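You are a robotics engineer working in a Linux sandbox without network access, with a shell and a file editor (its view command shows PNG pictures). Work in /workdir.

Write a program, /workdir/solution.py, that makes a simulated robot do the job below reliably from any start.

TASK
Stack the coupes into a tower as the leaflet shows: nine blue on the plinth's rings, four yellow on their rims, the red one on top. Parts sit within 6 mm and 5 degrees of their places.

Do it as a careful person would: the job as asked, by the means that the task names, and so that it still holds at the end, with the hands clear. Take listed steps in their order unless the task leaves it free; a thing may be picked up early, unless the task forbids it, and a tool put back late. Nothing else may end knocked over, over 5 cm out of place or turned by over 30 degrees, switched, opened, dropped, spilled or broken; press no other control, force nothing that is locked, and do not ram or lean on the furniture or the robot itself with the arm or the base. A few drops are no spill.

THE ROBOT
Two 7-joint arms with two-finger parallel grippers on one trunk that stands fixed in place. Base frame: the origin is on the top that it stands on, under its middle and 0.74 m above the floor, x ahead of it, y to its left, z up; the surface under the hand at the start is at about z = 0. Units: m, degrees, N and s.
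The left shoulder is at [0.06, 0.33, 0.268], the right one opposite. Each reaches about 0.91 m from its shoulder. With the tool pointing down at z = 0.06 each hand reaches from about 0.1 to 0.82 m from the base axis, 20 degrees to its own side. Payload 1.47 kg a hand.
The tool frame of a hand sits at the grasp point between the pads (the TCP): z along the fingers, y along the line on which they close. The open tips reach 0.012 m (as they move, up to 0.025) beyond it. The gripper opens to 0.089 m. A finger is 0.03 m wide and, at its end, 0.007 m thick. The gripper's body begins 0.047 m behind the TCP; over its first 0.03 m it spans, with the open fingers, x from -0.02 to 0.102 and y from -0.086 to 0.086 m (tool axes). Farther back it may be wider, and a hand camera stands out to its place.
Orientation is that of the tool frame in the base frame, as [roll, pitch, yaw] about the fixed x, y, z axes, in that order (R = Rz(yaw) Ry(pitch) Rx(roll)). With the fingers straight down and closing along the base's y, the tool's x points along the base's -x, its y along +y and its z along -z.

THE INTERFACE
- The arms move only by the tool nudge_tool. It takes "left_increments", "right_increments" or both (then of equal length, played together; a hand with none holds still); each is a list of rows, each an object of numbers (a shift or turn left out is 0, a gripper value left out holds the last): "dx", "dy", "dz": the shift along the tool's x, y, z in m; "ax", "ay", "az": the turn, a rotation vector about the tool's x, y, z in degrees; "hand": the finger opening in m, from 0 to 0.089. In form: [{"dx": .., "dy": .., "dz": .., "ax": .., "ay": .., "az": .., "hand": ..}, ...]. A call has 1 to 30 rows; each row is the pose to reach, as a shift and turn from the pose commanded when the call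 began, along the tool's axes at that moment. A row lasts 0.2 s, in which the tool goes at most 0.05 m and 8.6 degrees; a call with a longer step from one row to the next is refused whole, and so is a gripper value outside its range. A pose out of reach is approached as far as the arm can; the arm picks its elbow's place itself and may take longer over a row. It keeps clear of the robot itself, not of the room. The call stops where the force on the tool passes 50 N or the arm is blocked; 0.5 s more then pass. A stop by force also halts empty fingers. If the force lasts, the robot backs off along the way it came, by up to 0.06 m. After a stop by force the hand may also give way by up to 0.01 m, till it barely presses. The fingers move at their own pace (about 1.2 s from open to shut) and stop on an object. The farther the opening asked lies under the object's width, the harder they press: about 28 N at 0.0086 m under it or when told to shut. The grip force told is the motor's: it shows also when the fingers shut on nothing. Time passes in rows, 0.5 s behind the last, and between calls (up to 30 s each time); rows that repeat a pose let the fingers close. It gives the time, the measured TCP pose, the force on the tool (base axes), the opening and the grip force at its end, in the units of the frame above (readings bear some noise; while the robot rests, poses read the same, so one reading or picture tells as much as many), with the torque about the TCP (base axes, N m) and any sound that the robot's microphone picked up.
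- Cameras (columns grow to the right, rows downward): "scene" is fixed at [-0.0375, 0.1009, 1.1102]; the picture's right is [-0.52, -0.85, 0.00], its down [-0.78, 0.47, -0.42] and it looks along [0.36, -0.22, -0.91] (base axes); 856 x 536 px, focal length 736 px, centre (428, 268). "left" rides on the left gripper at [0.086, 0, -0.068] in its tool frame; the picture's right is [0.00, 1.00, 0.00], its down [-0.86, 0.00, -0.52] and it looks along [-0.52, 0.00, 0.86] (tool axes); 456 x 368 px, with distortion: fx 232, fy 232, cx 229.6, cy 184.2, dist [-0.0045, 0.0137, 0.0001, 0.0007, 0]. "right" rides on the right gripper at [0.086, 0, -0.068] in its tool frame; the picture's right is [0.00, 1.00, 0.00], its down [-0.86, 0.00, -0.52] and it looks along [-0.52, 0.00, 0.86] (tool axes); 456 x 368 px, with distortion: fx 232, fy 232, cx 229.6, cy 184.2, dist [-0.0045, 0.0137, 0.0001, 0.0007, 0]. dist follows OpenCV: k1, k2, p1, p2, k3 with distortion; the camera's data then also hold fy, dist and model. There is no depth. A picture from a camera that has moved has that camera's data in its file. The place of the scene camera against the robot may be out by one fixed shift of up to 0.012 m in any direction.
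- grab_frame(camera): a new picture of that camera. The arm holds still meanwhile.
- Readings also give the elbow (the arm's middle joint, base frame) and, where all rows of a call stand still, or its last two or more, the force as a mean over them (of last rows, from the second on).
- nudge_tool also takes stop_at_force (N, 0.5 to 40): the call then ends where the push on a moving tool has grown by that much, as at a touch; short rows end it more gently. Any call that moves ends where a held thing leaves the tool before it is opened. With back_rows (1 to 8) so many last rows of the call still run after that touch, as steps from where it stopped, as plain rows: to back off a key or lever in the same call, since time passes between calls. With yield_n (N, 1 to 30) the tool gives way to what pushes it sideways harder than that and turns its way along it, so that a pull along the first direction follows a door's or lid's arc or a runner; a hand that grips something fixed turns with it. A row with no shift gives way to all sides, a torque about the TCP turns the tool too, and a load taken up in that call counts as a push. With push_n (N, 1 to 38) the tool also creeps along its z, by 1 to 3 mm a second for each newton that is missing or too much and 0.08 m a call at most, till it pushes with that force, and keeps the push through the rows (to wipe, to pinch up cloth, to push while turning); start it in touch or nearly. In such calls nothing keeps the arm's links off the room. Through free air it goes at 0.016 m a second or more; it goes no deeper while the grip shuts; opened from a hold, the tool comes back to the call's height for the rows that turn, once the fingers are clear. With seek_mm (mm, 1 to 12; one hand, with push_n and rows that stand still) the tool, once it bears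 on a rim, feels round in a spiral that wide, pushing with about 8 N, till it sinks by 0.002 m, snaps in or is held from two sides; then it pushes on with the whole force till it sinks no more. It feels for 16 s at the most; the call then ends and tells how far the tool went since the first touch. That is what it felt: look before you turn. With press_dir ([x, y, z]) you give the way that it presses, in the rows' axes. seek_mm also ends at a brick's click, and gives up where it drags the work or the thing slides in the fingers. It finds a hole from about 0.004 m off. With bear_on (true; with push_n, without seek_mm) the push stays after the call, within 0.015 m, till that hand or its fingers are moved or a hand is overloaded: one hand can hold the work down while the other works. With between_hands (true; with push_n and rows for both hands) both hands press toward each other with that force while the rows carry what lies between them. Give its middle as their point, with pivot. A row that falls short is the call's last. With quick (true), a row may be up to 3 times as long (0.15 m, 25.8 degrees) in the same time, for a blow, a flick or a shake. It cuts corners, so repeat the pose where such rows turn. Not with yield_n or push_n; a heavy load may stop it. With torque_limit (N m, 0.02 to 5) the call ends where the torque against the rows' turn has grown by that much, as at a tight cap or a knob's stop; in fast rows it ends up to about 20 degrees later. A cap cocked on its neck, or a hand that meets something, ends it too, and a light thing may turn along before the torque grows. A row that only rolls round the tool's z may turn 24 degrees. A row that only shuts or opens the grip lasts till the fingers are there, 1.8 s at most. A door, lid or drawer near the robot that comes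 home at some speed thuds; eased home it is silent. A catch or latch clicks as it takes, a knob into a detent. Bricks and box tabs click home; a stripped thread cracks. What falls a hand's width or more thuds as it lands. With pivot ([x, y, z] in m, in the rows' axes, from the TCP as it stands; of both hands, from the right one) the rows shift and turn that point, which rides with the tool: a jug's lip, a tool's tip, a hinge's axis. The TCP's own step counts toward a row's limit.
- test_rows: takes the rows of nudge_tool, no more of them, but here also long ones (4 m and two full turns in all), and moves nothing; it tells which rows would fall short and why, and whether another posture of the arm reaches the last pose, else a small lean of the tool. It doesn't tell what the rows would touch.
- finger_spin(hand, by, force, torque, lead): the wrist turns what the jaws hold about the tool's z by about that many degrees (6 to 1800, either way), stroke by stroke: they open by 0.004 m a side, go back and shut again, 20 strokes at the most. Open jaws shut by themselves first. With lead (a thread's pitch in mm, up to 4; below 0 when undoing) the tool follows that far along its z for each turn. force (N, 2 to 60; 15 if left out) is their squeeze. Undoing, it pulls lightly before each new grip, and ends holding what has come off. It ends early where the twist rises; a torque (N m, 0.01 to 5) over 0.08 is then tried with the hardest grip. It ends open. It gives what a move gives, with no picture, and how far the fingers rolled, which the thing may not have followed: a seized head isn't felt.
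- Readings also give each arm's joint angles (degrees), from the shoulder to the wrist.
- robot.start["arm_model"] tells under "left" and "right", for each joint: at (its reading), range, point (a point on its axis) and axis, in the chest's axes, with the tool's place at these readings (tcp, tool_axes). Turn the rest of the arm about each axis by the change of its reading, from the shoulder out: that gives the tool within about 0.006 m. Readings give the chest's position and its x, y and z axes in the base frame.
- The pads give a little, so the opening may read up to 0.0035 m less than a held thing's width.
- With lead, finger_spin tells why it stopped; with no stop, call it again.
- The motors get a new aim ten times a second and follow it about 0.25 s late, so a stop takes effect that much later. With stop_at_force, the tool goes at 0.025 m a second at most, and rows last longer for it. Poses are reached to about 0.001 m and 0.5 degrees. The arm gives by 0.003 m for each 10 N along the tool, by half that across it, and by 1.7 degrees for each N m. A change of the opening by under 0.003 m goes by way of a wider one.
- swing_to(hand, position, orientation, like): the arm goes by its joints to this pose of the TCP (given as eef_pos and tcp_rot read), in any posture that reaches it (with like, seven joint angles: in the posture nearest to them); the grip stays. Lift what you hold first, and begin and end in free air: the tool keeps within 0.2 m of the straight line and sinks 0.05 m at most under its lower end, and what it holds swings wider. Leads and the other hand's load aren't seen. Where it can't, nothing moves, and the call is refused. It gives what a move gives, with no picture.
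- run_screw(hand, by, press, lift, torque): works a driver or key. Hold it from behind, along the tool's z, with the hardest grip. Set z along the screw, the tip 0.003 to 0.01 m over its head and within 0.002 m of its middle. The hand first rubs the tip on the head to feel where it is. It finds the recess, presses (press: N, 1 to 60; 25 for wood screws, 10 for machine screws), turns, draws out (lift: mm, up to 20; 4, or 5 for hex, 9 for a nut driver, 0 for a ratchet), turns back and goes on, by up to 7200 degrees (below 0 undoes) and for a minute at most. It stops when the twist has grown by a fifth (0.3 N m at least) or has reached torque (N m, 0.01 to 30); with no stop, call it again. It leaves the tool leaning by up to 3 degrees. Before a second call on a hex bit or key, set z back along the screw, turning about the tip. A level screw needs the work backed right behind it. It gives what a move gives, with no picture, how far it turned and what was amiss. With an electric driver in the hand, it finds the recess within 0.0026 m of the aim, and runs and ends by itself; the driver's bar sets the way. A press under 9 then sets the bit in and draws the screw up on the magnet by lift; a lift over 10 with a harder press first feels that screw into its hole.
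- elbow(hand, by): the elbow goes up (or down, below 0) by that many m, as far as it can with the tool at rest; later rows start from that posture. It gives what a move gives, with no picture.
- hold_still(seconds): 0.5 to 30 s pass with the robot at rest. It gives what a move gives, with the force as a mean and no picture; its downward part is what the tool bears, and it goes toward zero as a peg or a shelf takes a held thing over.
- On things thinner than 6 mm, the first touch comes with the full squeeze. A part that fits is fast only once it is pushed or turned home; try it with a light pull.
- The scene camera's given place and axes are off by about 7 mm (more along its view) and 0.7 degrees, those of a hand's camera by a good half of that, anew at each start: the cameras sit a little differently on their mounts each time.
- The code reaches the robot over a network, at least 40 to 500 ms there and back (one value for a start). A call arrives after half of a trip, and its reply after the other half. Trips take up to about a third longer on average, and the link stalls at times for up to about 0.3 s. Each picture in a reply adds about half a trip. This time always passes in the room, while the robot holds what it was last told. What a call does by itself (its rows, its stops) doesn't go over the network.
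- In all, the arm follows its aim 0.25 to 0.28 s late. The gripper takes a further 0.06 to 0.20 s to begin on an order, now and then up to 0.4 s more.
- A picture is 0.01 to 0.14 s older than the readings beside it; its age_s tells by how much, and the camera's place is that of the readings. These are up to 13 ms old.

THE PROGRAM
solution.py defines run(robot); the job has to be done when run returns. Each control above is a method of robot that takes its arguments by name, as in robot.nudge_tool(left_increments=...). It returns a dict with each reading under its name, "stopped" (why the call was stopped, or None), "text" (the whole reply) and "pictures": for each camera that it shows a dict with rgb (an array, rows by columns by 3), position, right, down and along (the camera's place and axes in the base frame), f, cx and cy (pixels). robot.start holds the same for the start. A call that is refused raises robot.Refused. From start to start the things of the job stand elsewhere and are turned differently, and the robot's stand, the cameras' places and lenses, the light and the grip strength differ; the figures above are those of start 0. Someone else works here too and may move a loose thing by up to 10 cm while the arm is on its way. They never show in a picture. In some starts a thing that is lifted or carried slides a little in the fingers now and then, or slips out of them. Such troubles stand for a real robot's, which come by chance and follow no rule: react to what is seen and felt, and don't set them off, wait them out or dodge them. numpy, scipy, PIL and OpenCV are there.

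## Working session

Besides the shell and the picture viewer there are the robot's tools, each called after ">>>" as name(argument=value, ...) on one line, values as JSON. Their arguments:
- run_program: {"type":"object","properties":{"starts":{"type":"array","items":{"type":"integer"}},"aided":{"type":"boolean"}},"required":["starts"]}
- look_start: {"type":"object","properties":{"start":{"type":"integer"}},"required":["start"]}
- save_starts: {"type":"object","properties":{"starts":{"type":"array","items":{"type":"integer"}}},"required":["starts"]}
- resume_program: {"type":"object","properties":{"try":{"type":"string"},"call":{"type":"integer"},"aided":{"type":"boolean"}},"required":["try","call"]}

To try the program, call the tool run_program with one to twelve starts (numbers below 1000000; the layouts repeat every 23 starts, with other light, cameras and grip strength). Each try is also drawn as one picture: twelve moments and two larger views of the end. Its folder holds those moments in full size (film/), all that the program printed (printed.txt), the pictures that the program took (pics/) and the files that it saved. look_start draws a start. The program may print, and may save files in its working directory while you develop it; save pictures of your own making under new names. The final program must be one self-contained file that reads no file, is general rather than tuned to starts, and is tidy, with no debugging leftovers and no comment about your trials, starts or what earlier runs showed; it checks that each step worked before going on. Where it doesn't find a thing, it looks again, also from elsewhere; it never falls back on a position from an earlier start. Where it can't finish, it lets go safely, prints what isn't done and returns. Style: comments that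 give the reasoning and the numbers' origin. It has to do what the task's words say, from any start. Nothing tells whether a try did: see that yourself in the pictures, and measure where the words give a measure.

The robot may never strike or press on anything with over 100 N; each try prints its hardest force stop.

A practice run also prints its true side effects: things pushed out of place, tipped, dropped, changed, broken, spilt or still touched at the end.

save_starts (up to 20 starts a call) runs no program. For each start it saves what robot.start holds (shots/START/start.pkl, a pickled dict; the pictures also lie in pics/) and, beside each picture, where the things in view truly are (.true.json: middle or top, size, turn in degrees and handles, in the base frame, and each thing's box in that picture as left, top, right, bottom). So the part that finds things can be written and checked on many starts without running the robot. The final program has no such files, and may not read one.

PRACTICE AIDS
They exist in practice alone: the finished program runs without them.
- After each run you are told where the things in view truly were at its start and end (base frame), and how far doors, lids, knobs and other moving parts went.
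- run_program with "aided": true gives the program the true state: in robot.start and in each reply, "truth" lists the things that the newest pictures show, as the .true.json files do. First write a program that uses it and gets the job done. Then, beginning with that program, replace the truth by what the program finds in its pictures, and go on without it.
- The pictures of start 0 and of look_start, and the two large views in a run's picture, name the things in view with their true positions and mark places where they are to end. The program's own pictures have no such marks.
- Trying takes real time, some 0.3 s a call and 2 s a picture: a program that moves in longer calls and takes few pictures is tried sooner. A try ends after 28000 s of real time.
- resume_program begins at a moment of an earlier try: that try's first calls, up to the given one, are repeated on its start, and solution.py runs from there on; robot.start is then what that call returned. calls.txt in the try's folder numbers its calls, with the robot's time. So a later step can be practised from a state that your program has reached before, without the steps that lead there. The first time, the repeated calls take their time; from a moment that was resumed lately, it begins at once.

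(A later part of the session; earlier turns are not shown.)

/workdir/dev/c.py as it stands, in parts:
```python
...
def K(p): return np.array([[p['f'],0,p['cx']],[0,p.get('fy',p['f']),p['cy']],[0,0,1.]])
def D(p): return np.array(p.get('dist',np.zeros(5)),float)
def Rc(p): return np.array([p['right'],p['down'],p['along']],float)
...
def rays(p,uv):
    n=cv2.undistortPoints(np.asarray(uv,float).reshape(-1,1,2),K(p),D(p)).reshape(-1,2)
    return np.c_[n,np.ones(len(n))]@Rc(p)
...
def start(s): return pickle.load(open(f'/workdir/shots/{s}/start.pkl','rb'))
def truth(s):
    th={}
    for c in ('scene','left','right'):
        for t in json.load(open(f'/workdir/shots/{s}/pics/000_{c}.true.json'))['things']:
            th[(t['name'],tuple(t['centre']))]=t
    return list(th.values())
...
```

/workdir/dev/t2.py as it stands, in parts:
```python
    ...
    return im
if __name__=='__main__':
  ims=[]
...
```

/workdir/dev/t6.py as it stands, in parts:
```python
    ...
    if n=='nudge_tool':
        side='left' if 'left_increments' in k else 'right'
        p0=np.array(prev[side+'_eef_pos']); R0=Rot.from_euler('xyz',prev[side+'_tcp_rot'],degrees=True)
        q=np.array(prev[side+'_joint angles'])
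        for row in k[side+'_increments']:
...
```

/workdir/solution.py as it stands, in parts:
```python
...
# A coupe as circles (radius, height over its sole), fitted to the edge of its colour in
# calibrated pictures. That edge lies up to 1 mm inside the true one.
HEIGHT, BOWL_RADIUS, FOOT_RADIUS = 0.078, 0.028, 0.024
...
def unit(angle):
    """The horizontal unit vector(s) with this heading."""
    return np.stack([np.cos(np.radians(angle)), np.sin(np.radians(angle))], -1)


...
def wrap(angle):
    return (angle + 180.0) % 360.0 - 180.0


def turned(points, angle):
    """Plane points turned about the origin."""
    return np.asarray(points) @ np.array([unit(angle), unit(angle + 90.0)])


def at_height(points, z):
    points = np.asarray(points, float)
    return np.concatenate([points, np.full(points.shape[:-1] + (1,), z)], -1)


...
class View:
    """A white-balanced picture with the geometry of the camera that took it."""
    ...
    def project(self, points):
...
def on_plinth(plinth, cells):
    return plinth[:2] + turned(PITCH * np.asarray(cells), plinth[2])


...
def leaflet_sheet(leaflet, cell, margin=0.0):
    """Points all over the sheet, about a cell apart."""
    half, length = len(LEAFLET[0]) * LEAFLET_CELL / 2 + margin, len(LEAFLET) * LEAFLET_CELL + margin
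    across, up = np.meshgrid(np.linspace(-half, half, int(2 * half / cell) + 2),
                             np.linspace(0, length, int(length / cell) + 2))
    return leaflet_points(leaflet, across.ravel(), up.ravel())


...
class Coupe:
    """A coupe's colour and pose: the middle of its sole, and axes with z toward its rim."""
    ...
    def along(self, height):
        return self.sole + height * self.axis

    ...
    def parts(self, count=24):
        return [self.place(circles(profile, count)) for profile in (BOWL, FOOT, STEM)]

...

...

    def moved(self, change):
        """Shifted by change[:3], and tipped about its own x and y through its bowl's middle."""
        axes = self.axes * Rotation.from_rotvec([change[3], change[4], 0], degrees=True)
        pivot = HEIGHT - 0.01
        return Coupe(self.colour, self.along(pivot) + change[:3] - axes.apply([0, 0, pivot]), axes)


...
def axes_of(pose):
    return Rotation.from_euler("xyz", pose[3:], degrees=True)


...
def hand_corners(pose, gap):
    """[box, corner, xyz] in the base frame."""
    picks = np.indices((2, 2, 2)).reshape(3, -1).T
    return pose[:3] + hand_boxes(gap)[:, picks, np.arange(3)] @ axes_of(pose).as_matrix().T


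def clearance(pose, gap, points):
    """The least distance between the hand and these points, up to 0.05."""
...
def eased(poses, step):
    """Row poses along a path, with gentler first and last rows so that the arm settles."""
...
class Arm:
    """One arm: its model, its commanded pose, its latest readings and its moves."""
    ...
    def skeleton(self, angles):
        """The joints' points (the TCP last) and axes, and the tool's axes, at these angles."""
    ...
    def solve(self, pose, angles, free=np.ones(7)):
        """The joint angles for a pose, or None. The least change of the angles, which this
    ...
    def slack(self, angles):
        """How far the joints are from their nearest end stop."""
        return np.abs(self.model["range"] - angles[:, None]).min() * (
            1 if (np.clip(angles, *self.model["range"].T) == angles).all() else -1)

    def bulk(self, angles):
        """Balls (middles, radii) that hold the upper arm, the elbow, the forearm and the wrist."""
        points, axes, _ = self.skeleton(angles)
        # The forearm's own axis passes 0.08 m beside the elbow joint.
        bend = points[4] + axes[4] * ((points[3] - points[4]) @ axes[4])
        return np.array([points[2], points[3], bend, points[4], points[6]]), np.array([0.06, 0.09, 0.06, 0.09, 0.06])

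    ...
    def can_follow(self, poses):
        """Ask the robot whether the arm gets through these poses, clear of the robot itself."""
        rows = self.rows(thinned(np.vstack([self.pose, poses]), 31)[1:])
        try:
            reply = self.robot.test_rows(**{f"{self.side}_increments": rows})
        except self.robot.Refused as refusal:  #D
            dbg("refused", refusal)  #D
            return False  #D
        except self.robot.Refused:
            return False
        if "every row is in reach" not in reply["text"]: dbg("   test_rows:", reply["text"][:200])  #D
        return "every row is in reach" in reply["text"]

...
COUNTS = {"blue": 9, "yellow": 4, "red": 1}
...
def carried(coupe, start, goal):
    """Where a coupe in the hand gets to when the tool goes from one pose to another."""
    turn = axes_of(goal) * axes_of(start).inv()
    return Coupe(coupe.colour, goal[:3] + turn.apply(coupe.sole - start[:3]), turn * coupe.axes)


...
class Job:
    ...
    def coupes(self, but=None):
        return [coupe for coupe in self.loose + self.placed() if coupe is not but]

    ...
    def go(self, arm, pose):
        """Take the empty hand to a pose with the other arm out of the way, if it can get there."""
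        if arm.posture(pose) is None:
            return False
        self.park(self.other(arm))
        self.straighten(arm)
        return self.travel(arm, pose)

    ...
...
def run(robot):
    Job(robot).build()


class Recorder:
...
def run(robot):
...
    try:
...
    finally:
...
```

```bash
                            puts += [(cost + 4 * np.linalg.norm(spot - coupe.sole), pose, spot, None) for cost, pose
                                     in self.grips(arm, spot, WIDE, np.arange(-90, 91, 45), pitch, points)[:2]]
                    yield from self.pairings(arm, coupe, picks, puts)

    def moves(self):
        """All moves that help, the most urgent first."""
        # The tower could later bar the way to the cramped coupes, so they come out first.
        for coupe in sorted(self.cramped(), key=lambda coupe: min(self.arms, key=lambda arm: arm.reach(coupe.sole)) in self.parked):
            yield from self.aside(coupe)
        in_lanes = [coupe for coupe in self.loose if coupe not in self.cramped()
                    and any(np.linalg.norm(coupe.sole[:2] - lane) < 0.08 for lane in self.lanes())]
        yield from self.into_tower(in_lanes)
        for coupe in in_lanes:
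            yield from self.aside(coupe)
        yield from self.into_tower(self.loose)
        for coupe in sorted(self.loose, key=lambda coupe: -np.linalg.norm(coupe.sole[:2] - self.plinth[:2])):
            if coupe.colour == self.next_slots()[0].colour:
                yield from self.aside(coupe, hand_over=True)

    def choose(self):
        for move in self.moves():
            arm = move.arm
            self.park(self.other(arm))
            self.straighten(arm)
            loaded = self.way(arm, move.pick, self.entry(move), GRIP_HEIGHT, move.coupe) + [move.put]
            if self.passable(arm, self.way(arm, arm.pose, move.pick), loaded, move.coupe):
                return move
            dbg("  no", arm.side, move.coupe.sole.round(3), round(arm.twist(move.pick)), move.pick[4], "->", move.sole.round(3), round(arm.twist(move.put)))  #D
        return None

    # ------------------------------------------------------------ handling a coupe

    def pick(self, arm, coupe, pose):
        """Grip a standing coupe after a last look at it; returns it as it is in the hand."""
        # The whole hand waits 15 mm over the rim.
        hover = pose[2] + coupe.sole[2] + HEIGHT + 0.015 - hand_corners(pose, WIDE)[..., 2].min()
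        self.parked.discard(arm)
        arm.move(*self.way(arm, arm.pose, backed(pose, hover)), step=0.048, gap=WIDE)
        view = self.look(arm)
        seen, share = fit_coupe([self.apart(view, coupe)], coupe, STANDING, reaches=(0.014, 0.008, 0.004, 0.002))
        self.loose.remove(coupe)
        self.note_coupes(view)
        if share < 0.5:
            raise Trouble(f"no {coupe.colour} coupe stands at {coupe.sole.round(3)}")
        self.loose = [other for other in self.loose if np.linalg.norm(other.sole - seen.sole) > 0.03] + [seen]
        pose = shifted(pose, seen.sole - coupe.sole)
        if clearance(pose, WIDE, self.obstacles(but=seen)) < 0.001:
            raise Trouble("another coupe stands in the hand's way")
        if np.linalg.norm(seen.sole - coupe.sole) > 0.003:
            arm.move(backed(pose, hover))
        if arm.feel_to(pose, force=4):
            dbg("  stop", arm.reading["stopped"], arm.pose.round(4), pose.round(4))  #D
            arm.move(backed(arm.pose, hover))
            raise Trouble("the fingers met something on their way down")
        gap = arm.set_gap(SHUT)
        dbg("pick", arm.side, coupe.colour, seen.sole.round(4), "moved", ((seen.sole - coupe.sole) * 1000).round(1), round(share, 2), "gap", gap, arm.read("grip_force"), "twist", round(arm.twist(pose)), "pitch", pose[4])  #D
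        if abs(gap - 2 * BOWL_RADIUS) > 0.005:
            arm.set_gap(WIDE)
            arm.move(backed(arm.pose, hover))
            raise Trouble("the fingers did not close on a bowl")
        self.loose.remove(seen)
        return seen

    def measure_held(self, arm, view, guess, resting=False):
        """The held coupe's pose. Between the pads it can slide and swing, but hardly go sideways."""
        along, across, down = axes_of(arm.pose).as_matrix().T
        along, down = np.cross(across, (0, 0, -1)), np.array([0, 0, -1.0])
        swing = guess.axes.apply(across, inverse=True)[:2]
        freedom = np.array([(*along * 0.005, 0, 0), (*across * 0.002, 0, 0), (*down * (0.0003 if resting else 0.005), 0, 0),
                            (0, 0, 0, *swing * 6), (0, 0, 0, -swing[1] * 0.5, swing[0] * 0.5)])
        view, fits = self.apart(view, guess), []
        for swung in (0, -2, 2, -4, 4):
            coupe, share = fit_coupe([view], guess.moved(swung * freedom[3]), freedom, reaches=(0.009, 0.005, 0.003, 0.002))
            if np.linalg.norm(coupe.along(GRIP_HEIGHT) - guess.along(GRIP_HEIGHT)) < 0.018:
                fits.append((coupe, share))
                if share > 0.7:
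                    break
        return max(fits, key=lambda fit: fit[1], default=(guess, 0.0))

    def put(self, move, held):
        """Carry the held coupe to its place, set it down by touch and let go."""
        arm, sole, entry, start = move.arm, move.sole, self.entry(move), move.arm.pose
        legs = self.way(arm, start, entry, GRIP_HEIGHT, held)
        arm.move(*legs[:-1] if legs[-1] is entry else legs)
        if legs[-1] is entry:
            view = self.look(arm)
            seen, share = self.measure_held(arm, view, carried(held, start, arm.pose))  #D
            dbg("  high", ((seen.sole - carried(held, start, arm.pose).sole) * 1000).round(1), "tilt %.1f" % seen.tilt, round(share, 2), "gap", arm.read("finger_gap"))  #D
            if arm.feel_to(entry, force=3):
                raise Trouble("the coupe met something on its way down: %s" % arm.reading["stopped"])
        view, guess = self.look(arm), carried(held, start, arm.pose)
        held, share = self.measure_held(arm, view, guess)
        plinth, agreeing = follow_plinth(view.without(held.parts()), self.plinth)
        dbg("  held", ((held.sole - guess.sole) * 1000).round(1), "tilt %.1f" % held.tilt, round(share, 2), "gap", arm.read("finger_gap"), "plinth", agreeing, ((plinth - self.plinth) * (1000, 1000, 1)).round(1))  #D
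        if share < 0.4:
            held = guess
        start = arm.pose
        goal = upright_at(start, held, sole)
        arm.move(shifted(goal, (*(entry - move.put)[:2] / 5, 0.009)), step=0.012)
        for attempt in range(3):
            touched = arm.feel_to(raised(goal, 0.005), force=3) or arm.feel_to(raised(goal, -0.006), force=2, fine=0.011)
            guess = carried(held, start, arm.pose)
            height = guess.sole[2] - sole[2]
            guess.sole[2] = sole[2]
            held, share = self.measure_held(arm, self.look(arm), guess, resting=True)
            start = arm.pose
            dbg("  down", touched, "%.1f" % (height * 1000), ((held.sole - sole) * 1000).round(1), "tilt %.1f" % held.tilt, round(share, 2), (arm.reading["stopped"] or "")[:90])  #D
            if share < 0.4 or not move.slot or (np.linalg.norm(held.sole[:2] - sole[:2]) < 0.0018 and held.tilt < 3) or attempt == 2:
                break
            goal = upright_at(start, held, sole)
            arm.move(raised(arm.pose, 0.005), raised(goal, 0.007))
        arm.set_gap(AJAR)
        arm.move(raised(arm.pose, 0.045), step=0.025)
        seen = Coupe(held.colour, sole)
        seen, share = fit_coupe([self.apart(self.look(arm), seen)], seen, STANDING)
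        dbg(f"{move.slot}: off by {((seen.sole - sole) * 1000).round(1)} mm", round(share, 2), arm.side, arm.reading["t"], sole.round(4))  #D
        if move.slot:
            move.slot.coupe = seen if share > 0.4 else Coupe(held.colour, sole)
        else:
            self.loose.append(seen)
        arm.move(backed(arm.pose, arm.pose[2] + 0.04))

    def build(self):
        self.survey()
        self.search()
        dbg("missing", self.missing(), len(self.loose))  #D
        self.choose_front()
        for _ in range(40):
            if not self.next_slots():
                break
            move = self.choose()
            if not move:
                dbg("NO PLAN", [(c.colour, c.sole.round(3)) for c in self.loose], [str(s) for s in self.next_slots()])  #D
                break
            try:
                held = self.pick(move.arm, move.coupe, move.pick)
            except Trouble as trouble:
                dbg("TROUBLE", trouble)  #D
                self.search(near=move.coupe.sole)
                continue
            try:
                self.put(move, held)
            except Trouble as trouble:
                dbg("TROUBLE", trouble, move.arm.reading["text"])  #D
                self.look(move.arm)
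                self.look()
                self.robot.hold_still(seconds=3)
                self.look(move.arm)
                self.look()
                move.arm.move(raised(move.arm.pose, 0.1))
                self.look(move.arm)
                return
        for arm in self.arms:
            self.park(arm)


def run(robot):
    Job(robot).build()
E
python3 - <<'E'
s=open('/workdir/dev/p1_vision.py').read()
s=s.replace('''import cv2
import numpy''','''import copy
from collections import namedtuple

import cv2
import numpy''').replace("from scipy.spatial.transform","from scipy.spatial import KDTree\nfrom scipy.spatial.transform")
s=s.replace('''    def hide(self, parts):
        """Nothing is read where these parts stand in the way."""
        self.clear[self.silhouette(parts)] = 0
''','''    def without(self, parts):
        """A copy in which nothing is read where these parts are seen."""
        view = copy.copy(self)
        view.clear = self.clear * ~self.silhouette(parts)
        return view
''')
s=s.replace('''        for part in parts:
            hull =''','''        for part in parts:
            part = part[(part - self.position) @ self.axes[2] > 0.005]
            if len(part) < 3:
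                continue
            hull =''')
s=s.replace('''    def moved(self, change):''','''    def shell(self):
        """Points all over it, no more than 8 mm apart."""
        return self.place(SHELL)

    def clearance(self, points):
        """The least distance between these points and the cylinder that holds it."""
        local = self.axes.apply(points - self.sole, inverse=True)
        return np.hypot(np.maximum(np.hypot(local[:, 0], local[:, 1]) - BOWL_RADIUS, 0),
                        np.maximum(np.abs(local[:, 2] - HEIGHT / 2) - HEIGHT / 2 + 0.004, 0)).min()

    def moved(self, change):''')
s=s.replace('''class Coupe:''','''SHELL = np.concatenate([
    circles([(BOWL_RADIUS, HEIGHT), (BOWL_RADIUS, 0.071), (BOWL_RADIUS, 0.064), (0.026, 0.056), (0.022, 0.049),
             (0.012, 0.041), (FOOT_RADIUS, 0.002)], 36),
    circles([(0.004, z) for z in np.arange(0.006, 0.04, 0.008)], 3)])


class Coupe:''')
open('/workdir/dev/p1_vision.py','w').write(s)
E
cat rec.py > dbg.py; cat >> dbg.py <<'E'


np.set_printoptions(suppress=True, linewidth=200)
RECORDER = None


def dbg(*words):
    print("[%d]" % (len(RECORDER.log) - 1 if RECORDER else 0), *words)


def run(robot):
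    global RECORDER
    RECORDER = Recorder(robot)
    try:
        Job(RECORDER).build()
    finally:
        RECORDER.save()
E
./mk.sh dbg.py
```

```text
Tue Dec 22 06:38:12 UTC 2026
```

```bash
cd /workdir/dev; cat > mock.py <<'E'
"""Kinematic stand-in for the robot, to test the planner's logic offline."""
import sys, copy, types, time, os
sys.dont_write_bytecode = True
sys.path.insert(0, '/workdir')
os.environ.setdefault('OMP_NUM_THREADS','1'); os.environ.setdefault('OPENBLAS_NUM_THREADS','1')
import numpy as np, cv2
cv2.setNumThreads(1)
import c as C
import solution as S
from scipy.spatial.transform import Rotation as Rot
COL = {'blue': (0.12, 0.30, 0.66), 'yellow': (0.80, 0.56, 0.10), 'red': (0.70, 0.10, 0.14)}
CAM = np.array([[0, 1, 0], [-0.857, 0, -0.515], [-0.515, 0, 0.857]])

def layout(L):
    th = []
    for k in (L, L + 23, L + 46):
        if k < 63:
            for t in C.truth(k):
                if not any(t['name'] == o['name'] and np.linalg.norm(np.subtract(t['centre'], o['centre'])) < 0.03 for o in th): th.append(t)
    return th

class Mock:
    class Refused(Exception): pass
    def __init__(self, n, slips=(), moves=(), seed=0, jitter=0):
        self.rng = np.random.default_rng(seed + n)
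        st = C.start(n); th = layout(n % 23)
        self.st = st; self.t = 0; self.events = []; self.carries = 0; self.slips = dict(slips); self.moves = set(moves); self.pics = 0; self.tests = 0
        pl = [t for t in th if 'plinth' in t['name']][0]; lf = [t for t in th if t['name'] == 'leaflet'][0]
        self.plinth = np.array([*pl['centre'][:2], (pl['yaw'] + 45) % 90 - 45]); self.mid = self.plinth[1]
        self.leaflet = np.array([lf['centre'][0] - 0.0985, lf['centre'][1], (lf['yaw'] + 45) % 90 - 45])
        self.coupes = [S.Coupe(t['name'].split()[0], (*t['centre'][:2], 0)) for t in th if t['name'].endswith('coupe')]
        for col, cnt in S.COUNTS.items():
            have = [k for k in self.coupes if k.colour == col]
            for k in have[cnt:]: self.coupes.remove(k)
            for _ in range(cnt - len(have)): self.coupes.append(S.Coupe(col, self.free_place(np.array([0.3, self.mid]), 0.45)))
        for _ in range(jitter):
            for k in list(self.coupes):
                self.coupes.remove(k); self.coupes.append(S.Coupe(k.colour, self.free_place(k.sole[:2], 0.1)))
        self.start = st
        self.arms = {s: S.Arm(self, s) for s in ('left', 'right')}
        self.q = {s: a.angles for s, a in self.arms.items()}
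        self.pose = {s: a.pose.copy() for s, a in self.arms.items()}
        self.gap = {s: 0.089 for s in self.arms}; self.held = {s: None for s in self.arms}; self.force = {s: 0 for s in self.arms}
        self.rays = {}; self.travel = 0
        self.start = dict(st, pictures={c: self.render(c) for c in ('scene', 'left', 'right')})
    def free_place(self, near, within):
        while True:
            p = near + self.rng.uniform(-within, within, 2)
            if (np.linalg.norm(p - near) < within and 0.02 < p[0] < self.leaflet[0] - 0.04 and abs(p[1] - self.mid) < 0.5
                and min(np.linalg.norm(p - b) for b in ((.06, .33), (.06, -.33), (0, 0))) > 0.105
                and np.abs(S.turned(p - self.plinth[:2], -self.plinth[2])).max() > 0.15
                and all(np.linalg.norm(k.along(0.04)[:2] - p) > 0.083 for k in self.coupes)): return np.append(p, 0)
    def render(self, cam):
        self.pics += 1
        p = {k: v for k, v in self.st['pictures'][cam].items() if k != 'rgb'}
        h, w = self.st['pictures'][cam]['rgb'].shape[:2]
        if cam != 'scene':
            R = S.axes_of(self.pose[cam]); p['position'] = (self.pose[cam][:3] + R.apply([0.086, 0, -0.068])).tolist()
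            p['right'], p['down'], p['along'] = R.apply(CAM / np.linalg.norm(CAM, axis=1, keepdims=True)).tolist()
        if cam not in self.rays:
            uv = np.stack(np.meshgrid(np.arange(w), np.arange(h)), -1).reshape(-1, 1, 2).astype(float)
            self.rays[cam] = S.at_height(cv2.undistortPoints(uv, C.K(p), C.D(p)).reshape(h, w, 2), 1).astype(np.float32)
        d = self.rays[cam] @ C.Rc(p).astype(np.float32); o = np.float32(p['position'])
        img = np.full((h, w, 3), 0.75, np.float32)
        t = (0.012 - o[2]) / np.minimum(d[..., 2], -1e-3); xy = S.turned(o[:2] + t[..., None] * d[..., :2] - self.plinth[:2], -self.plinth[2])
        on = np.abs(xy).max(-1) < 0.105
        rr = np.linalg.norm(xy[on] - np.clip(np.round(xy[on] / 0.062), -1, 1) * 0.062, axis=-1); px = t[on] / p['f']
        img[on] = 0.16 + np.clip((0.0008 - np.abs(rr - 0.0256)) / px + 0.5, 0, 1)[:, None] * np.float32((0.5, 0.45, 0.36))
        a = self.leaflet[2]; up = np.append(S.unit(a) * 0.5, 0.866); ac = np.append(S.unit(a + 90), 0); n = np.cross(up, ac); o0 = np.append(self.leaflet[:2], 0)
        t = ((o0 - o) @ n) / (d @ n + 1e-9); P = o + t[..., None] * d - o0
        row = np.floor(15.5 - P @ up / 0.02).astype(int); col = np.floor(10.5 - P @ ac / 0.02).astype(int)
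        on = (t > 0) & (row >= 0) & (row < 15) & (col >= 0) & (col < 21)
        img[on] = np.array([[0.2 + 0.3 * '#+.'.index(m) for m in r] for r in S.LEAFLET])[row[on], col[on], None]
        v = types.SimpleNamespace(position=o, axes=C.Rc(p), focal=np.array([p['f'], p.get('fy', p['f'])]), centre=np.array([p['cx'], p['cy']]), dist=C.D(p))
        def paint(part, colour, alpha):
            if ((part - o) @ v.axes[2]).min() < 0.01: return
            px = S.View.project(v, part); lo = np.clip(px.min(0).astype(int) - 2, 0, (w, h)); hi = np.clip(px.max(0).astype(int) + 3, 0, (w, h))
            if (hi - lo).min() < 2: return
            m = np.zeros(((hi[1] - lo[1]) * 4, (hi[0] - lo[0]) * 4), np.uint8)
            cv2.fillConvexPoly(m, cv2.convexHull(np.round(((px - lo + 0.5) * 4 - 0.5) * 4).astype(np.int32)), 255, shift=2)
            m = cv2.resize(m, tuple(hi - lo), interpolation=cv2.INTER_AREA)[..., None] / 255 * alpha
            sub = img[lo[1]:hi[1], lo[0]:hi[0]]; sub += m * (np.float32(colour) - sub)
        for k in sorted(self.coupes, key=lambda k: -np.linalg.norm(k.along(0.05) - o)):
            bowl, foot, stem = k.parts(48)
            for part, al in ((foot, 0.9), (stem, 0.7), (bowl, 0.75)): paint(part, COL[k.colour], al)
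        if cam != 'scene':
            for part in S.hand_corners(self.pose[cam], self.gap[cam])[:2]: paint(part, (0.08,) * 3, 1)
            img[int(0.85 * h):] = 0.1
        img = cv2.GaussianBlur(img, (0, 0), 0.6) + self.rng.normal(0, 0.004, img.shape).astype(np.float32)
        p['rgb'] = np.clip(img * 255, 0, 255).astype(np.uint8); p['age_s'] = 0.05
        if os.environ.get('PICS'): cv2.imwrite('/tmp/mock_%03d_%s.png' % (self.pics, cam), p['rgb'][..., ::-1])
        return p
    def reply(self, stopped=None):
        r = {'t': round(self.t, 1), 'stopped': stopped, 'text': stopped or '', 'pictures': {}}
        for s in self.arms:
            r.update({s + '_eef_pos': (self.pose[s][:3] + self.rng.normal(0, 0.0002, 3)).tolist(), s + '_tcp_rot': S.wrap(self.pose[s][3:]).tolist(), s + '_joint angles': self.q[s].tolist(),
                      s + '_finger_gap': self.gap[s], s + '_grip_force': self.force[s], s + '_wrist_force': [0, 0, 0]})
        return r
    def grab_frame(self, camera): self.t += 0.15; return {'pictures': {camera: self.render(camera)}}
    def hold_still(self, seconds): self.t += seconds; return self.reply()
    def goals(self, side, rows):
        p0 = self.pose[side]; R0 = S.axes_of(p0); out = []; last = p0
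        for r in rows:
            e = (R0 * Rot.from_rotvec([r.get(k, 0) for k in ('ax', 'ay', 'az')], degrees=True)).as_euler('xyz', degrees=True)
            last = np.append(p0[:3] + R0.apply([r.get(k, 0) for k in ('dx', 'dy', 'dz')]), last[3:] + S.wrap(e - last[3:])); out.append(last)
        return out
    def tube(self, side, q):
        pts, ax, _ = self.arms[side].skeleton(q); b = self.arms[side].bulk(q)[0]
        chain = [pts[0] * (1, 1, 0), pts[0], b[0], b[1], b[2], b[3], b[4], pts[7] + (b[4] - pts[7]) * 0.3]
        return [np.linspace(a, z, 8) for a, z in zip(chain[:-1], chain[1:])]
    def selfhit(self, side, q, pose):
        if q is None or self.arms[side].slack(q) < 0: return 'joint'
        o = 'left' if side == 'right' else 'right'; mine = self.tube(side, q); his = np.vstack(self.tube(o, self.q[o])); pole = np.linspace((-0.06, 0, 0), (-0.06, 0, 1), 40)
        allm = np.vstack(mine[1:])
        if np.linalg.norm(allm[:, None] - his, axis=-1).min() < 0.15: return 'other arm'
        if np.linalg.norm(allm[:, None] - pole, axis=-1).min() < 0.10: return 'pole'
        if S.clearance(pose, 0.08, np.vstack([pole, mine[0]])) < 0.0499: return 'body'
        if np.linalg.norm(np.vstack(mine[5:])[:, None] - mine[0], axis=-1).min() < 0.115: return 'shoulder'
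        if np.linalg.norm(S.hand_corners(pose, 0.08).reshape(-1, 1, 3) - his, axis=-1).min() < 0.065: return 'other arm (hand)'
    def test_rows(self, **k):
        self.tests += 1; self.t += 0.5
        side = 'left' if 'left_increments' in k else 'right'; rows = k[side + '_increments']; assert len(rows) <= 30
        q = self.q[side]; g = np.vstack([self.pose[side]] + self.goals(side, rows))
        if np.linalg.norm(np.diff(g[:, :3], axis=0), axis=1).sum() > 4: raise self.Refused('long')
        for pose in S.eased(g, 0.04):
            q = self.arms[side].solve(pose, q); why = self.selfhit(side, q, pose)
            if why: return {'text': 'would fall short: %s at %s' % (why, pose.round(2))}
        return {'text': 'every row is in reach'}
    def swing_to(self, hand, position, orientation, like):
        self.t += 1.5; self.q[hand] = self.arms[hand].solve(self.pose[hand], np.array(like)); return self.reply()
    def support(self, k):
        z = 0.012 if np.abs(S.turned(k.sole[:2] - self.plinth[:2], -self.plinth[2])).max() < 0.105 else 0
        return max([z] + [o.sole[2] + 0.078 for o in self.coupes if o is not k and o.tilt < 5 and np.linalg.norm(o.sole[:2] - k.sole[:2]) < 0.05 and o.sole[2] + 0.06 < k.sole[2]])
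    def lay(self, k):
        """Put it on its side somewhere near."""
        self.coupes.remove(k); p = self.free_place(k.sole[:2], 0.2); self.coupes.append(k)
        k.axes = Rot.from_euler('yz', [86.7, self.rng.uniform(-180, 180)], degrees=True); k.sole = p + (0, 0, 0.024) - 0.039 * k.axis * (1, 1, 0)
    def note(self, what):
        if what[:30] not in [e[:30] for e in self.events[-2:]]: self.events.append(what); print('  MOCK EVENT', what)
    def grip(self, side, want):
        pose = self.pose[side]; R = S.axes_of(pose); k = self.held[side]
        if k is not None and want > 0.056:
            self.held[side] = None; low = k.shell()[:, 2].min(); sup = self.support(k)
            if k.tilt < 15 and low - sup < 0.02: k.axes = Rot.identity(); k.sole[2] = sup
            else: self.note('dropped %.3f tilt %.0f' % (low - sup, k.tilt)); self.lay(k)
        if self.held[side] is None:
            self.gap[side] = want; self.force[side] = 0
            for k in self.coupes:
                loc = R.apply(k.along(0.071) - pose[:3], inverse=True)
                if want < 0.056 and abs(loc[0]) < 0.016 and abs(loc[1]) < 0.014 and -0.016 < loc[2] < 0.024:
                    k.sole = k.sole - R.apply([0, loc[1], 0]); self.held[side] = k; self.gap[side] = 0.0555; self.force[side] = 28; self.carries += 1; self.travel = 0
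                    self.slip_at = self.rng.uniform(0.05, 0.3)
    def nudge_tool(self, stop_at_force=None, **k):
        side = 'left' if 'left_increments' in k else 'right'; rows = k[side + '_increments']; assert 0 < len(rows) <= 30
        arm = self.arms[side]; self.t += 0.7; goals = self.goals(side, rows)
        for a, b in zip([self.pose[side]] + goals, goals):
            if np.linalg.norm(a[:3] - b[:3]) > 0.0501 or np.degrees((S.axes_of(a).inv() * S.axes_of(b)).magnitude()) > 8.61: raise self.Refused('long row')
        if self.carries in self.moves and self.held[side] is None and goals[-1][2] < 0.13 and not stop_at_force and len(rows) > 6:
            k = min(self.coupes, key=lambda k: np.linalg.norm(k.sole[:2] - goals[-1][:2]))
            if k.sole[2] < 0.005:
                self.moves.discard(self.carries); self.coupes.remove(k); k.sole = self.free_place(k.sole[:2], 0.1); self.coupes.append(k); print('  MOCK moved', k.colour, k.sole.round(3))
        for row, goal in zip(rows, goals):
            self.t += 0.2
            if 'hand' in row: self.grip(side, row['hand'])
            n = int(np.linalg.norm(goal[:3] - self.pose[side][:3]) / (0.001 if stop_at_force else 0.02)) + 1
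            for pose in np.linspace(self.pose[side], goal, n + 1)[1:]:
                q = arm.solve(pose, self.q[side]); why = self.selfhit(side, q, pose) if not stop_at_force else None
                if why: self.note('fell short: ' + why + str(pose.round(2))); return self.reply()
                h = self.held[side]; others = [o.shell() for o in self.coupes if o is not h and np.linalg.norm(o.sole - pose[:3]) < 0.3]
                pts = np.vstack(others + [S.leaflet_sheet(self.leaflet, 0.02)])
                hit = 'hand' if S.clearance(pose, self.gap[side], pts) <= 0 or S.hand_corners(pose, self.gap[side])[..., 2].min() < 0 else None
                if h is not None:
                    new = S.carried(h, self.pose[side], pose); low = new.shell()[:, 2].min() - 0.002
                    if low < self.support(h) - 0.0003 and pose[2] < self.pose[side][2] - 1e-4:
                        if not stop_at_force: self.note('held rams support')
                        return self.reply('touch')
                    if new.clearance(pts) <= 0 and np.linalg.norm(new.shell()[::3, None] - pts, axis=-1).min() < 0.002: hit = 'held'
                if hit:
                    self.note('%s hits something at %s guarded=%s' % (hit, pose.round(3), stop_at_force)); return self.reply('the force on the tool passed its limit')
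                m, r = arm.bulk(q); room = (0.64 - np.abs(m[:, 1] - self.mid) - r).min()
                if room < 0 and self.t > 12: self.note('wall %s %.3f' % (side, room))
                if h is not None:
                    h.sole, h.axes = new.sole, new.axes; self.travel += np.linalg.norm(pose[:3] - self.pose[side][:3])
                self.pose[side], self.q[side] = pose, q
                if h is not None and self.carries in self.slips and self.travel > self.slip_at:
                    kind = self.slips.pop(self.carries); print('  MOCK slip', kind, h.sole.round(3))
                    if kind == 'slide':
                        ax = h.axes.apply(S.axes_of(pose).apply([0, 1, 0]), inverse=True); m = h.moved([0, 0, -0.004, *(ax[:2] * self.rng.uniform(-10, 10))]); h.sole, h.axes = m.sole, m.axes
                    else:
                        self.held[side] = None; self.gap[side] = 0.04
                        if kind == 'lie': self.lay(h)
                        else:
                            self.coupes.remove(h); h.sole = self.free_place(h.sole[:2], 0.2); self.coupes.append(h); h.axes = Rot.identity()
                            if kind == 'flip': h.axes = Rot.from_euler('x', 180, degrees=True); h.sole[2] = 0.078
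                        return self.reply('what the hand held has left it')
        return self.reply()
    def verdict(self):
        slots = [(0, c, 'blue') for c in S.RINGS] + [(1, c / 2, 'yellow') for c in S.RINGS if c.all()] + [(2, np.zeros(2), 'red')]
        errs = [min(np.linalg.norm(k.sole - S.at_height(S.on_plinth(self.plinth, c), 0.012 + 0.078 * l)) + (k.tilt > 5) for k in self.coupes if k.colour == col) for l, c, col in slots]
        return '%s done=%d worst=%.1f carries=%d t=%d pics=%d tests=%d events=%s' % ('OK ' if max(errs) < 0.006 and not self.events else 'BAD', sum(e < 0.006 for e in errs), max(errs) * 1000, self.carries, self.t, self.pics, self.tests, self.events)

def one(n, **k):
    m = Mock(n, **k); t0 = time.time()
    S.Recorder.save = lambda self: None
    try: S.run(m)
    except Exception:
        import traceback; traceback.print_exc(file=sys.stdout); m.events.append('CRASH')
    print('RESULT', n, m.verdict(), 'cpu %d' % (time.time() - t0), flush=True)

if __name__ == '__main__':
    k = eval(os.environ.get('OPT', '{}'))
    for n in sys.argv[1:]: one(int(n), **k)
E
timeout 550 python3 mock.py 4 2>&1 | cut -c1-220 | tail -150
```

```text
[27]   new yellow [ 0.435 -0.065  0.   ] scene 1.0
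[27]   new yellow [0.183 0.301 0.   ] scene 1.0
[27]   new red [0.2   0.212 0.   ] scene 1.0
[27] plinth at [ 0.246  -0.003   5.9997], rings fit to 0.02 mm; leaflet at [ 0.518 -0.02   3.   ] {'left': array([-0. ,  0. ,  0. , -0.1, -0.1, -0. ]), 'right': array([-0. ,  0.1,  0. , -0.2, -0. , -0. ]), 'scene': array
[27] missing [] 14
[27] front [ 1. -1.] -39.000284740039774
[31]   new yellow [ 0.181 -0.286  0.   ] right 0.96
[33] pick right yellow [ 0.181 -0.286  0.   ] moved [-0.1 -0.   0. ] 0.96 gap 0.0555 28 twist 0 pitch 20.0
[35]   high [ 0.1 -0.2  0.1] tilt 0.1 0.92 gap 0.0555
[37]   held [ 0.1 -0.1  0. ] tilt 0.1 0.92 gap 0.0555 plinth 0 [0. 0. 0.]
[41]   down True -0.1 [-0. -0.  0.] tilt 0.0 0.92 touch
[44] None: off by [-0.1 -0.   0. ] mm 1.0 right 70.8 [ 0.32 -0.47  0.  ]
[45]    wall 2 12 [ 36. -17. -58. 120. -11.  90.  12.] [  0.36  -0.49   0.25 180.02  19.87 -28.31]
[45]    wall 2 12 [ 36. -17. -58. 120. -11.  90.  12.] [  0.36  -0.49   0.25 180.02  19.87 -28.31]
[45]    wall 2 11 [ 36. -17. -58. 120. -11.  90.  12.] [  0.36  -0.49   0.25 180.02  19.87 -28.31]
[45]    wall 2 13 [ 36. -17. -58. 120. -11.  90.  12.] [  0.36  -0.49   0.25 180.02  19.87 -28.31]
[45]    wall 2 13 [ 36. -17. -58. 120. -11.  90.  12.] [  0.36  -0.49   0.25 180.02  19.87 -28.31]
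[45]    wall 2 12 [ 36. -17. -58. 120. -11.  90.  12.] [  0.36  -0.49   0.25 180.02  19.87 -28.31]
[45]    wall 2 14 [ 36. -17. -58. 120. -11.  90.  12.] [  0.36  -0.49   0.25 180.02  19.87 -28.31]
[45]    wall 2 14 [ 36. -17. -58. 120. -11.  90.  12.] [  0.36  -0.49   0.25 180.02  19.87 -28.31]
[45]    wall 2 14 [ 36. -17. -58. 120. -11.  90.  12.] [  0.36  -0.49   0.25 180.02  19.87 -28.31]
[45] COULD NOT PARK right
[48]   new yellow [0.241 0.401 0.   ] left 0.96
[50] pick left yellow [0.241 0.401 0.   ] moved [0.1 0.3 0. ] 0.96 gap 0.0555 28 twist 0 pitch 20.0
[52]   high [0.1 0.1 0.1] tilt 0.1 0.91 gap 0.0555
[54]   held [0.2 0.1 0.2] tilt 0.1 0.93 gap 0.0555 plinth 0 [0. 0. 0.]
[58]   down True 0.1 [ 0.  0. -0.] tilt 0.0 0.92 touch
[61] None: off by [-0. -0.  0.] mm 1.0 left 93.6 [0.29 0.43 0.  ]
[62]    wall 2 12 [ 36. -17. -58. 120. -11.  90.  12.] [  0.36  -0.49   0.25 180.02  19.87 -28.31]
[62]    wall 2 12 [ 36. -17. -58. 120. -11.  90.  12.] [  0.36  -0.49   0.25 180.02  19.87 -28.31]
[62]    wall 2 11 [ 36. -17. -58. 120. -11.  90.  12.] [  0.36  -0.49   0.25 180.02  19.87 -28.31]
[62]    wall 2 13 [ 36. -17. -58. 120. -11.  90.  12.] [  0.36  -0.49   0.25 180.02  19.87 -28.31]
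[62]    wall 2 13 [ 36. -17. -58. 120. -11.  90.  12.] [  0.36  -0.49   0.25 180.02  19.87 -28.31]
[62]    wall 2 12 [ 36. -17. -58. 120. -11.  90.  12.] [  0.36  -0.49   0.25 180.02  19.87 -28.31]
[62]    wall 2 14 [ 36. -17. -58. 120. -11.  90.  12.] [  0.36  -0.49   0.25 180.02  19.87 -28.31]
[62]    wall 2 14 [ 36. -17. -58. 120. -11.  90.  12.] [  0.36  -0.49   0.25 180.02  19.87 -28.31]
[62]    wall 2 14 [ 36. -17. -58. 120. -11.  90.  12.] [  0.36  -0.49   0.25 180.02  19.87 -28.31]
[62] COULD NOT PARK right
[65]   new blue [0.108 0.168 0.   ] left 0.96
[67] pick left blue [0.108 0.168 0.   ] moved [ 0. -0.  0.] 0.96 gap 0.0555 28 twist 0 pitch 20.0
[69]   high [0.1 0.  0.1] tilt 0.1 0.92 gap 0.0555
[71]   held [ 0. -0.  0.] tilt 0.1 0.92 gap 0.0555 plinth 33 [0. 0. 0.]
[75]   down True -0.4 [-0.   0.   0.1] tilt 0.0 0.92 touch
[78] None: off by [-0.1  0.1  0. ] mm 1.0 left 118.1 [0.29 0.19 0.  ]
[79]    wall 2 12 [ 36. -17. -58. 120. -11.  90.  12.] [  0.36  -0.49   0.25 180.02  19.87 -28.31]
[79]    wall 2 12 [ 36. -17. -58. 120. -11.  90.  12.] [  0.36  -0.49   0.25 180.02  19.87 -28.31]
[79]    wall 2 11 [ 36. -17. -58. 120. -11.  90.  12.] [  0.36  -0.49   0.25 180.02  19.87 -28.31]
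[79]    wall 2 13 [ 36. -17. -58. 120. -11.  90.  12.] [  0.36  -0.49   0.25 180.02  19.87 -28.31]
[79]    wall 2 13 [ 36. -17. -58. 120. -11.  90.  12.] [  0.36  -0.49   0.25 180.02  19.87 -28.31]
[79]    wall 2 12 [ 36. -17. -58. 120. -11.  90.  12.] [  0.36  -0.49   0.25 180.02  19.87 -28.31]
[79]    wall 2 14 [ 36. -17. -58. 120. -11.  90.  12.] [  0.36  -0.49   0.25 180.02  19.87 -28.31]
[79]    wall 2 14 [ 36. -17. -58. 120. -11.  90.  12.] [  0.36  -0.49   0.25 180.02  19.87 -28.31]
[79]    wall 2 14 [ 36. -17. -58. 120. -11.  90.  12.] [  0.36  -0.49   0.25 180.02  19.87 -28.31]
[79] COULD NOT PARK right
[83]   new yellow [0.183 0.301 0.   ] left 0.96
[85] pick left yellow [0.183 0.301 0.   ] moved [-0.1 -0.   0. ] 0.96 gap 0.0555 28 twist 0 pitch 20.0
[87]   high [ 0.1 -0.1  0.1] tilt 0.1 0.92 gap 0.0555
[89]   held [ 0.  -0.1  0.1] tilt 0.2 0.93 gap 0.0555 plinth 57 [-0. -0. -0.]
[93]   down True -0.2 [0. 0. 0.] tilt 0.0 0.93 touch
[96] None: off by [-0.   0.1  0. ] mm 1.0 left 142.6 [0.38 0.19 0.  ]
[97]    wall 2 12 [ 36. -17. -58. 120. -11.  90.  12.] [  0.36  -0.49   0.25 180.02  19.87 -28.31]
[97]    wall 2 12 [ 36. -17. -58. 120. -11.  90.  12.] [  0.36  -0.49   0.25 180.02  19.87 -28.31]
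[97]    wall 2 11 [ 36. -17. -58. 120. -11.  90.  12.] [  0.36  -0.49   0.25 180.02  19.87 -28.31]
[97]    wall 2 13 [ 36. -17. -58. 120. -11.  90.  12.] [  0.36  -0.49   0.25 180.02  19.87 -28.31]
[97]    wall 2 13 [ 36. -17. -58. 120. -11.  90.  12.] [  0.36  -0.49   0.25 180.02  19.87 -28.31]
[97]    wall 2 12 [ 36. -17. -58. 120. -11.  90.  12.] [  0.36  -0.49   0.25 180.02  19.87 -28.31]
[97]    wall 2 14 [ 36. -17. -58. 120. -11.  90.  12.] [  0.36  -0.49   0.25 180.02  19.87 -28.31]
[97]    wall 2 14 [ 36. -17. -58. 120. -11.  90.  12.] [  0.36  -0.49   0.25 180.02  19.87 -28.31]
[97]    wall 2 14 [ 36. -17. -58. 120. -11.  90.  12.] [  0.36  -0.49   0.25 180.02  19.87 -28.31]
[97] COULD NOT PARK right
[100]   new blue [0.29 0.19 0.  ] left 1.0
[102] pick left blue [0.2899 0.1901 0.    ] moved [ 0. -0.  0.] 1.0 gap 0.0555 28 twist 0 pitch 0.0
[104]   high [ 0.2 -0.1  0.3] tilt 0.0 1.0 gap 0.0555
[106]   held [ 0.3 -0.1  0.3] tilt 0.0 1.0 gap 0.0555 plinth 144 [-0.  0. -0.]
[110]   down True 0.2 [ 0.1 -0.1  0.3] tilt 0.1 1.0 touch
[113] blue at [-1.0, 1.0]: off by [-0.1  0.  -0. ] mm 1.0 left 165.1 [0.1779 0.0522 0.012 ]
[120]   new blue [ 0.286 -0.205  0.   ] right 1.0
[122] pick right blue [ 0.286 -0.205  0.   ] moved [-0.  -0.1  0. ] 1.0 gap 0.0555 28 twist 0 pitch 0.0
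[124]   high [0.1 0.  0.2] tilt 0.1 1.0 gap 0.0555
[126]   held [ 0.1 -0.   0.4] tilt 0.1 1.0 gap 0.0555 plinth 153 [-0.  0.  0.]
[130]   down True 0.8 [-0.  -0.1  0.4] tilt 0.1 0.98 touch
[133] blue at [0.0, 1.0]: off by [-0.1 -0.1 -0. ] mm 0.98 right 195.5 [0.2395 0.0587 0.012 ]
[137]   new blue [ 0.428 -0.18   0.   ] right 1.0
[139] pick right blue [ 0.428 -0.18   0.   ] moved [ 0. -0.  0.] 1.0 gap 0.0555 28 twist -104 pitch 0.0
[141]   high [ 0.1 -0.1  0.3] tilt 0.0 1.0 gap 0.0555
[143]   held [0.  0.  0.2] tilt 0.1 1.0 gap 0.0555 plinth 133 [-0.  0.  0.]
[147]   down True 0.0 [ 0.2 -0.1  0.2] tilt 0.1 1.0 touch
[150] blue at [1.0, 1.0]: off by [ 0.1  0.  -0. ] mm 0.98 right 219.1 [0.3012 0.0651 0.012 ]
[154]   new blue [ 0.439 -0.27   0.   ] right 1.0
[156] pick right blue [ 0.439 -0.27   0.   ] moved [ 0.  -0.1  0. ] 1.0 gap 0.0555 28 twist -104 pitch 0.0
[158]   high [ 0.1 -0.1  0.2] tilt 0.0 1.0 gap 0.0555
[160]   held [ 0.2 -0.1  0.3] tilt 0.0 1.0 gap 0.0555 plinth 108 [-0.  0. -0.]
[164]   down True 0.5 [ 0.1 -0.   0.4] tilt 0.1 1.0 touch
[167] blue at [-1.0, 0.0]: off by [-0.1  0.  -0. ] mm 1.0 right 243.4 [ 0.1843 -0.0095  0.012 ]
[171]   new blue [ 0.324 -0.361  0.   ] right 1.0
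[173] pick right blue [ 0.324 -0.361  0.   ] moved [0. 0. 0.] 1.0 gap 0.0555 28 twist -104 pitch 0.0
[175]   high [-0.   0.  -0.1] tilt 0.1 0.43 gap 0.0555
[177]   held [ 0.1 -0.1  0.3] tilt 0.1 1.0 gap 0.0555 plinth 93 [-0.  0.  0.]
[181]   down True 0.1 [ 0.2 -0.1  0.2] tilt 0.1 0.98 touch
[184] blue at [0.0, 0.0]: off by [ 0.1 -0.  -0. ] mm 0.94 right 268.2 [ 0.246 -0.003  0.012]
[188]   new blue [ 0.472 -0.397  0.   ] right 1.0
[190] pick right blue [ 0.472 -0.397  0.   ] moved [-0.1  0.1  0. ] 1.0 gap 0.0555 28 twist -89 pitch 0.0
[192]   high [ 0.1  0.  -0.2] tilt 0.0 0.43 gap 0.0555
[194]   held [ 0.2 -0.1  0.4] tilt 0.0 1.0 gap 0.0555 plinth 69 [-0.  0.  0.]
[198]   down True 0.9 [-0.   0.   0.7] tilt 0.2 0.98 touch
[201] blue at [1.0, 0.0]: off by [-0. -0. -0.] mm 0.92 right 293.3 [0.3077 0.0035 0.012 ]
[208]   new blue [0.309 0.293 0.   ] left 1.0
[210] pick left blue [0.309 0.293 0.   ] moved [-0.  0.  0.] 1.0 gap 0.0555 28 twist 0 pitch 0.0
[212]   high [ 0.3 -0.1  0.5] tilt 0.2 1.0 gap 0.0555
[214]   held [ 0.2 -0.1  0.3] tilt 0.2 1.0 gap 0.0555 plinth 48 [ 0.  0. -0.]
[218]   down True 0.4 [ 0.1 -0.1  0.5] tilt 0.1 1.0 touch
[221] blue at [-1.0, -1.0]: off by [-0.  -0.1 -0. ] mm 1.0 left 325.0 [ 0.1908 -0.0711  0.012 ]
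[226]   new blue [0.399 0.293 0.   ] left 1.0
[228] pick left blue [0.399 0.293 0.   ] moved [ 0. -0.  0.] 1.0 gap 0.0555 28 twist 30 pitch 0.0
[230]   high [-0.1  0.1 -0.2] tilt 0.2 0.43 gap 0.0555
[232]   held [ 0.1 -0.1  0.3] tilt 0.0 1.0 gap 0.0555 plinth 24 [-2.2 -2.8  2.4]
[236]   down True 0.5 [ 0.  -0.   0.4] tilt 0.1 0.98 touch
[239] blue at [0.0, -1.0]: off by [-0. -0. -0.] mm 0.92 left 351.8 [ 0.2525 -0.0647  0.012 ]
[243]   new blue [0.428 0.427 0.   ] left 1.0
[245] pick left blue [0.428 0.427 0.   ] moved [-0.  -0.1  0. ] 1.0 gap 0.0555 28 twist 15 pitch 0.0
[247]   high [0.1 0.  0.1] tilt 0.1 0.43 gap 0.0555
[249]   held [0.1 0.  0.2] tilt 0.2 1.0 gap 0.0555 plinth 0 [0. 0. 0.]
[253]   down True 0.9 [-0.   0.   0.8] tilt 0.2 1.0 touch
[256] blue at [1.0, -1.0]: off by [ 0.  -0.1 -0. ] mm 0.92 left 377.8 [ 0.3141 -0.0582  0.012 ]
[260]   new yellow [0.38 0.19 0.  ] left 1.0
[262] pick left yellow [0.38   0.1901 0.    ] moved [ 0. -0.  0.] 1.0 gap 0.0555 28 twist 15 pitch 0.0
[264]   held [ 0.2 -0.2  0.4] tilt 0.0 1.0 gap 0.0555 plinth 0 [0. 0. 0.]
[268]   down True 0.9 [-0.2  0.2  0.2] tilt 0.1 1.0 touch
[271] yellow at [-0.5, 0.5]: off by [-0.2  0.1  0. ] mm 0.99 left 396.7 [0.2119 0.0246 0.09  ]
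[275]   new yellow [0.29 0.43 0.  ] left 1.0
[277] pick left yellow [0.29 0.43 0.  ] moved [-0.  0.  0.] 1.0 gap 0.0555 28 twist 29 pitch 0.0
[279]   held [0.1 0.1 0.3] tilt 0.1 1.0 gap 0.0555 plinth 0 [0. 0. 0.]
[283]   down True -0.3 [-0.  0.  0.] tilt 0.0 1.0 touch
[286] yellow at [-0.5, -0.5]: off by [-0.1  0.   0. ] mm 0.98 left 420.0 [ 0.2184 -0.0371  0.09  ]
[290]   new yellow [ 0.435 -0.065  0.   ] left 1.0
[292] pick left yellow [ 0.435 -0.065  0.   ] moved [-0. -0.  0.] 1.0 gap 0.0555 28 twist 15 pitch 0.0
[294]   held [ 0.3 -0.   0.4] tilt 0.0 1.0 gap 0.0555 plinth 0 [0. 0. 0.]
[298]   down True 0.8 [-0.1  0.1  0.2] tilt 0.1 1.0 touch
[301] yellow at [0.5, 0.5]: off by [-0.1  0.1  0. ] mm 0.96 left 438.9 [0.2736 0.0311 0.09  ]
[308]   new yellow [ 0.32 -0.47  0.  ] right 1.0
[310] pick right yellow [ 0.3199 -0.47    0.    ] moved [-0. -0.  0.] 1.0 gap 0.0555 28 twist -89 pitch 0.0
[312]   held [ 0.2 -0.1  0.4] tilt 0.0 1.0 gap 0.0555 plinth 0 [0. 0. 0.]
[316]   down True 1.2 [-0.3  0.2  0.5] tilt 0.2 1.0 touch
[319] yellow at [0.5, -0.5]: off by [-0.2  0.1  0. ] mm 0.89 right 466.5 [ 0.2801 -0.0306  0.09  ]
[324]   new red [0.2   0.212 0.   ] right 1.0
[326] pick right red [0.2   0.212 0.   ] moved [0. 0. 0.] 1.0 gap 0.0555 28 twist -89 pitch 0.0
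[328]   held [ 0.1 -0.1  0.3] tilt 0.1 1.0 gap 0.0555 plinth 0 [0. 0. 0.]
[332]   down True 0.3 [-0. -0.  0.] tilt 0.0 1.0 touch
[335] red at [0.0, 0.0]: off by [-0.1  0.1  0. ] mm 1.0 right 487.5 [ 0.246 -0.003  0.168]
RESULT 4 OK  done=14 worst=0.4 carries=18 t=494 pics=94 tests=30 events=[] cpu 34
```

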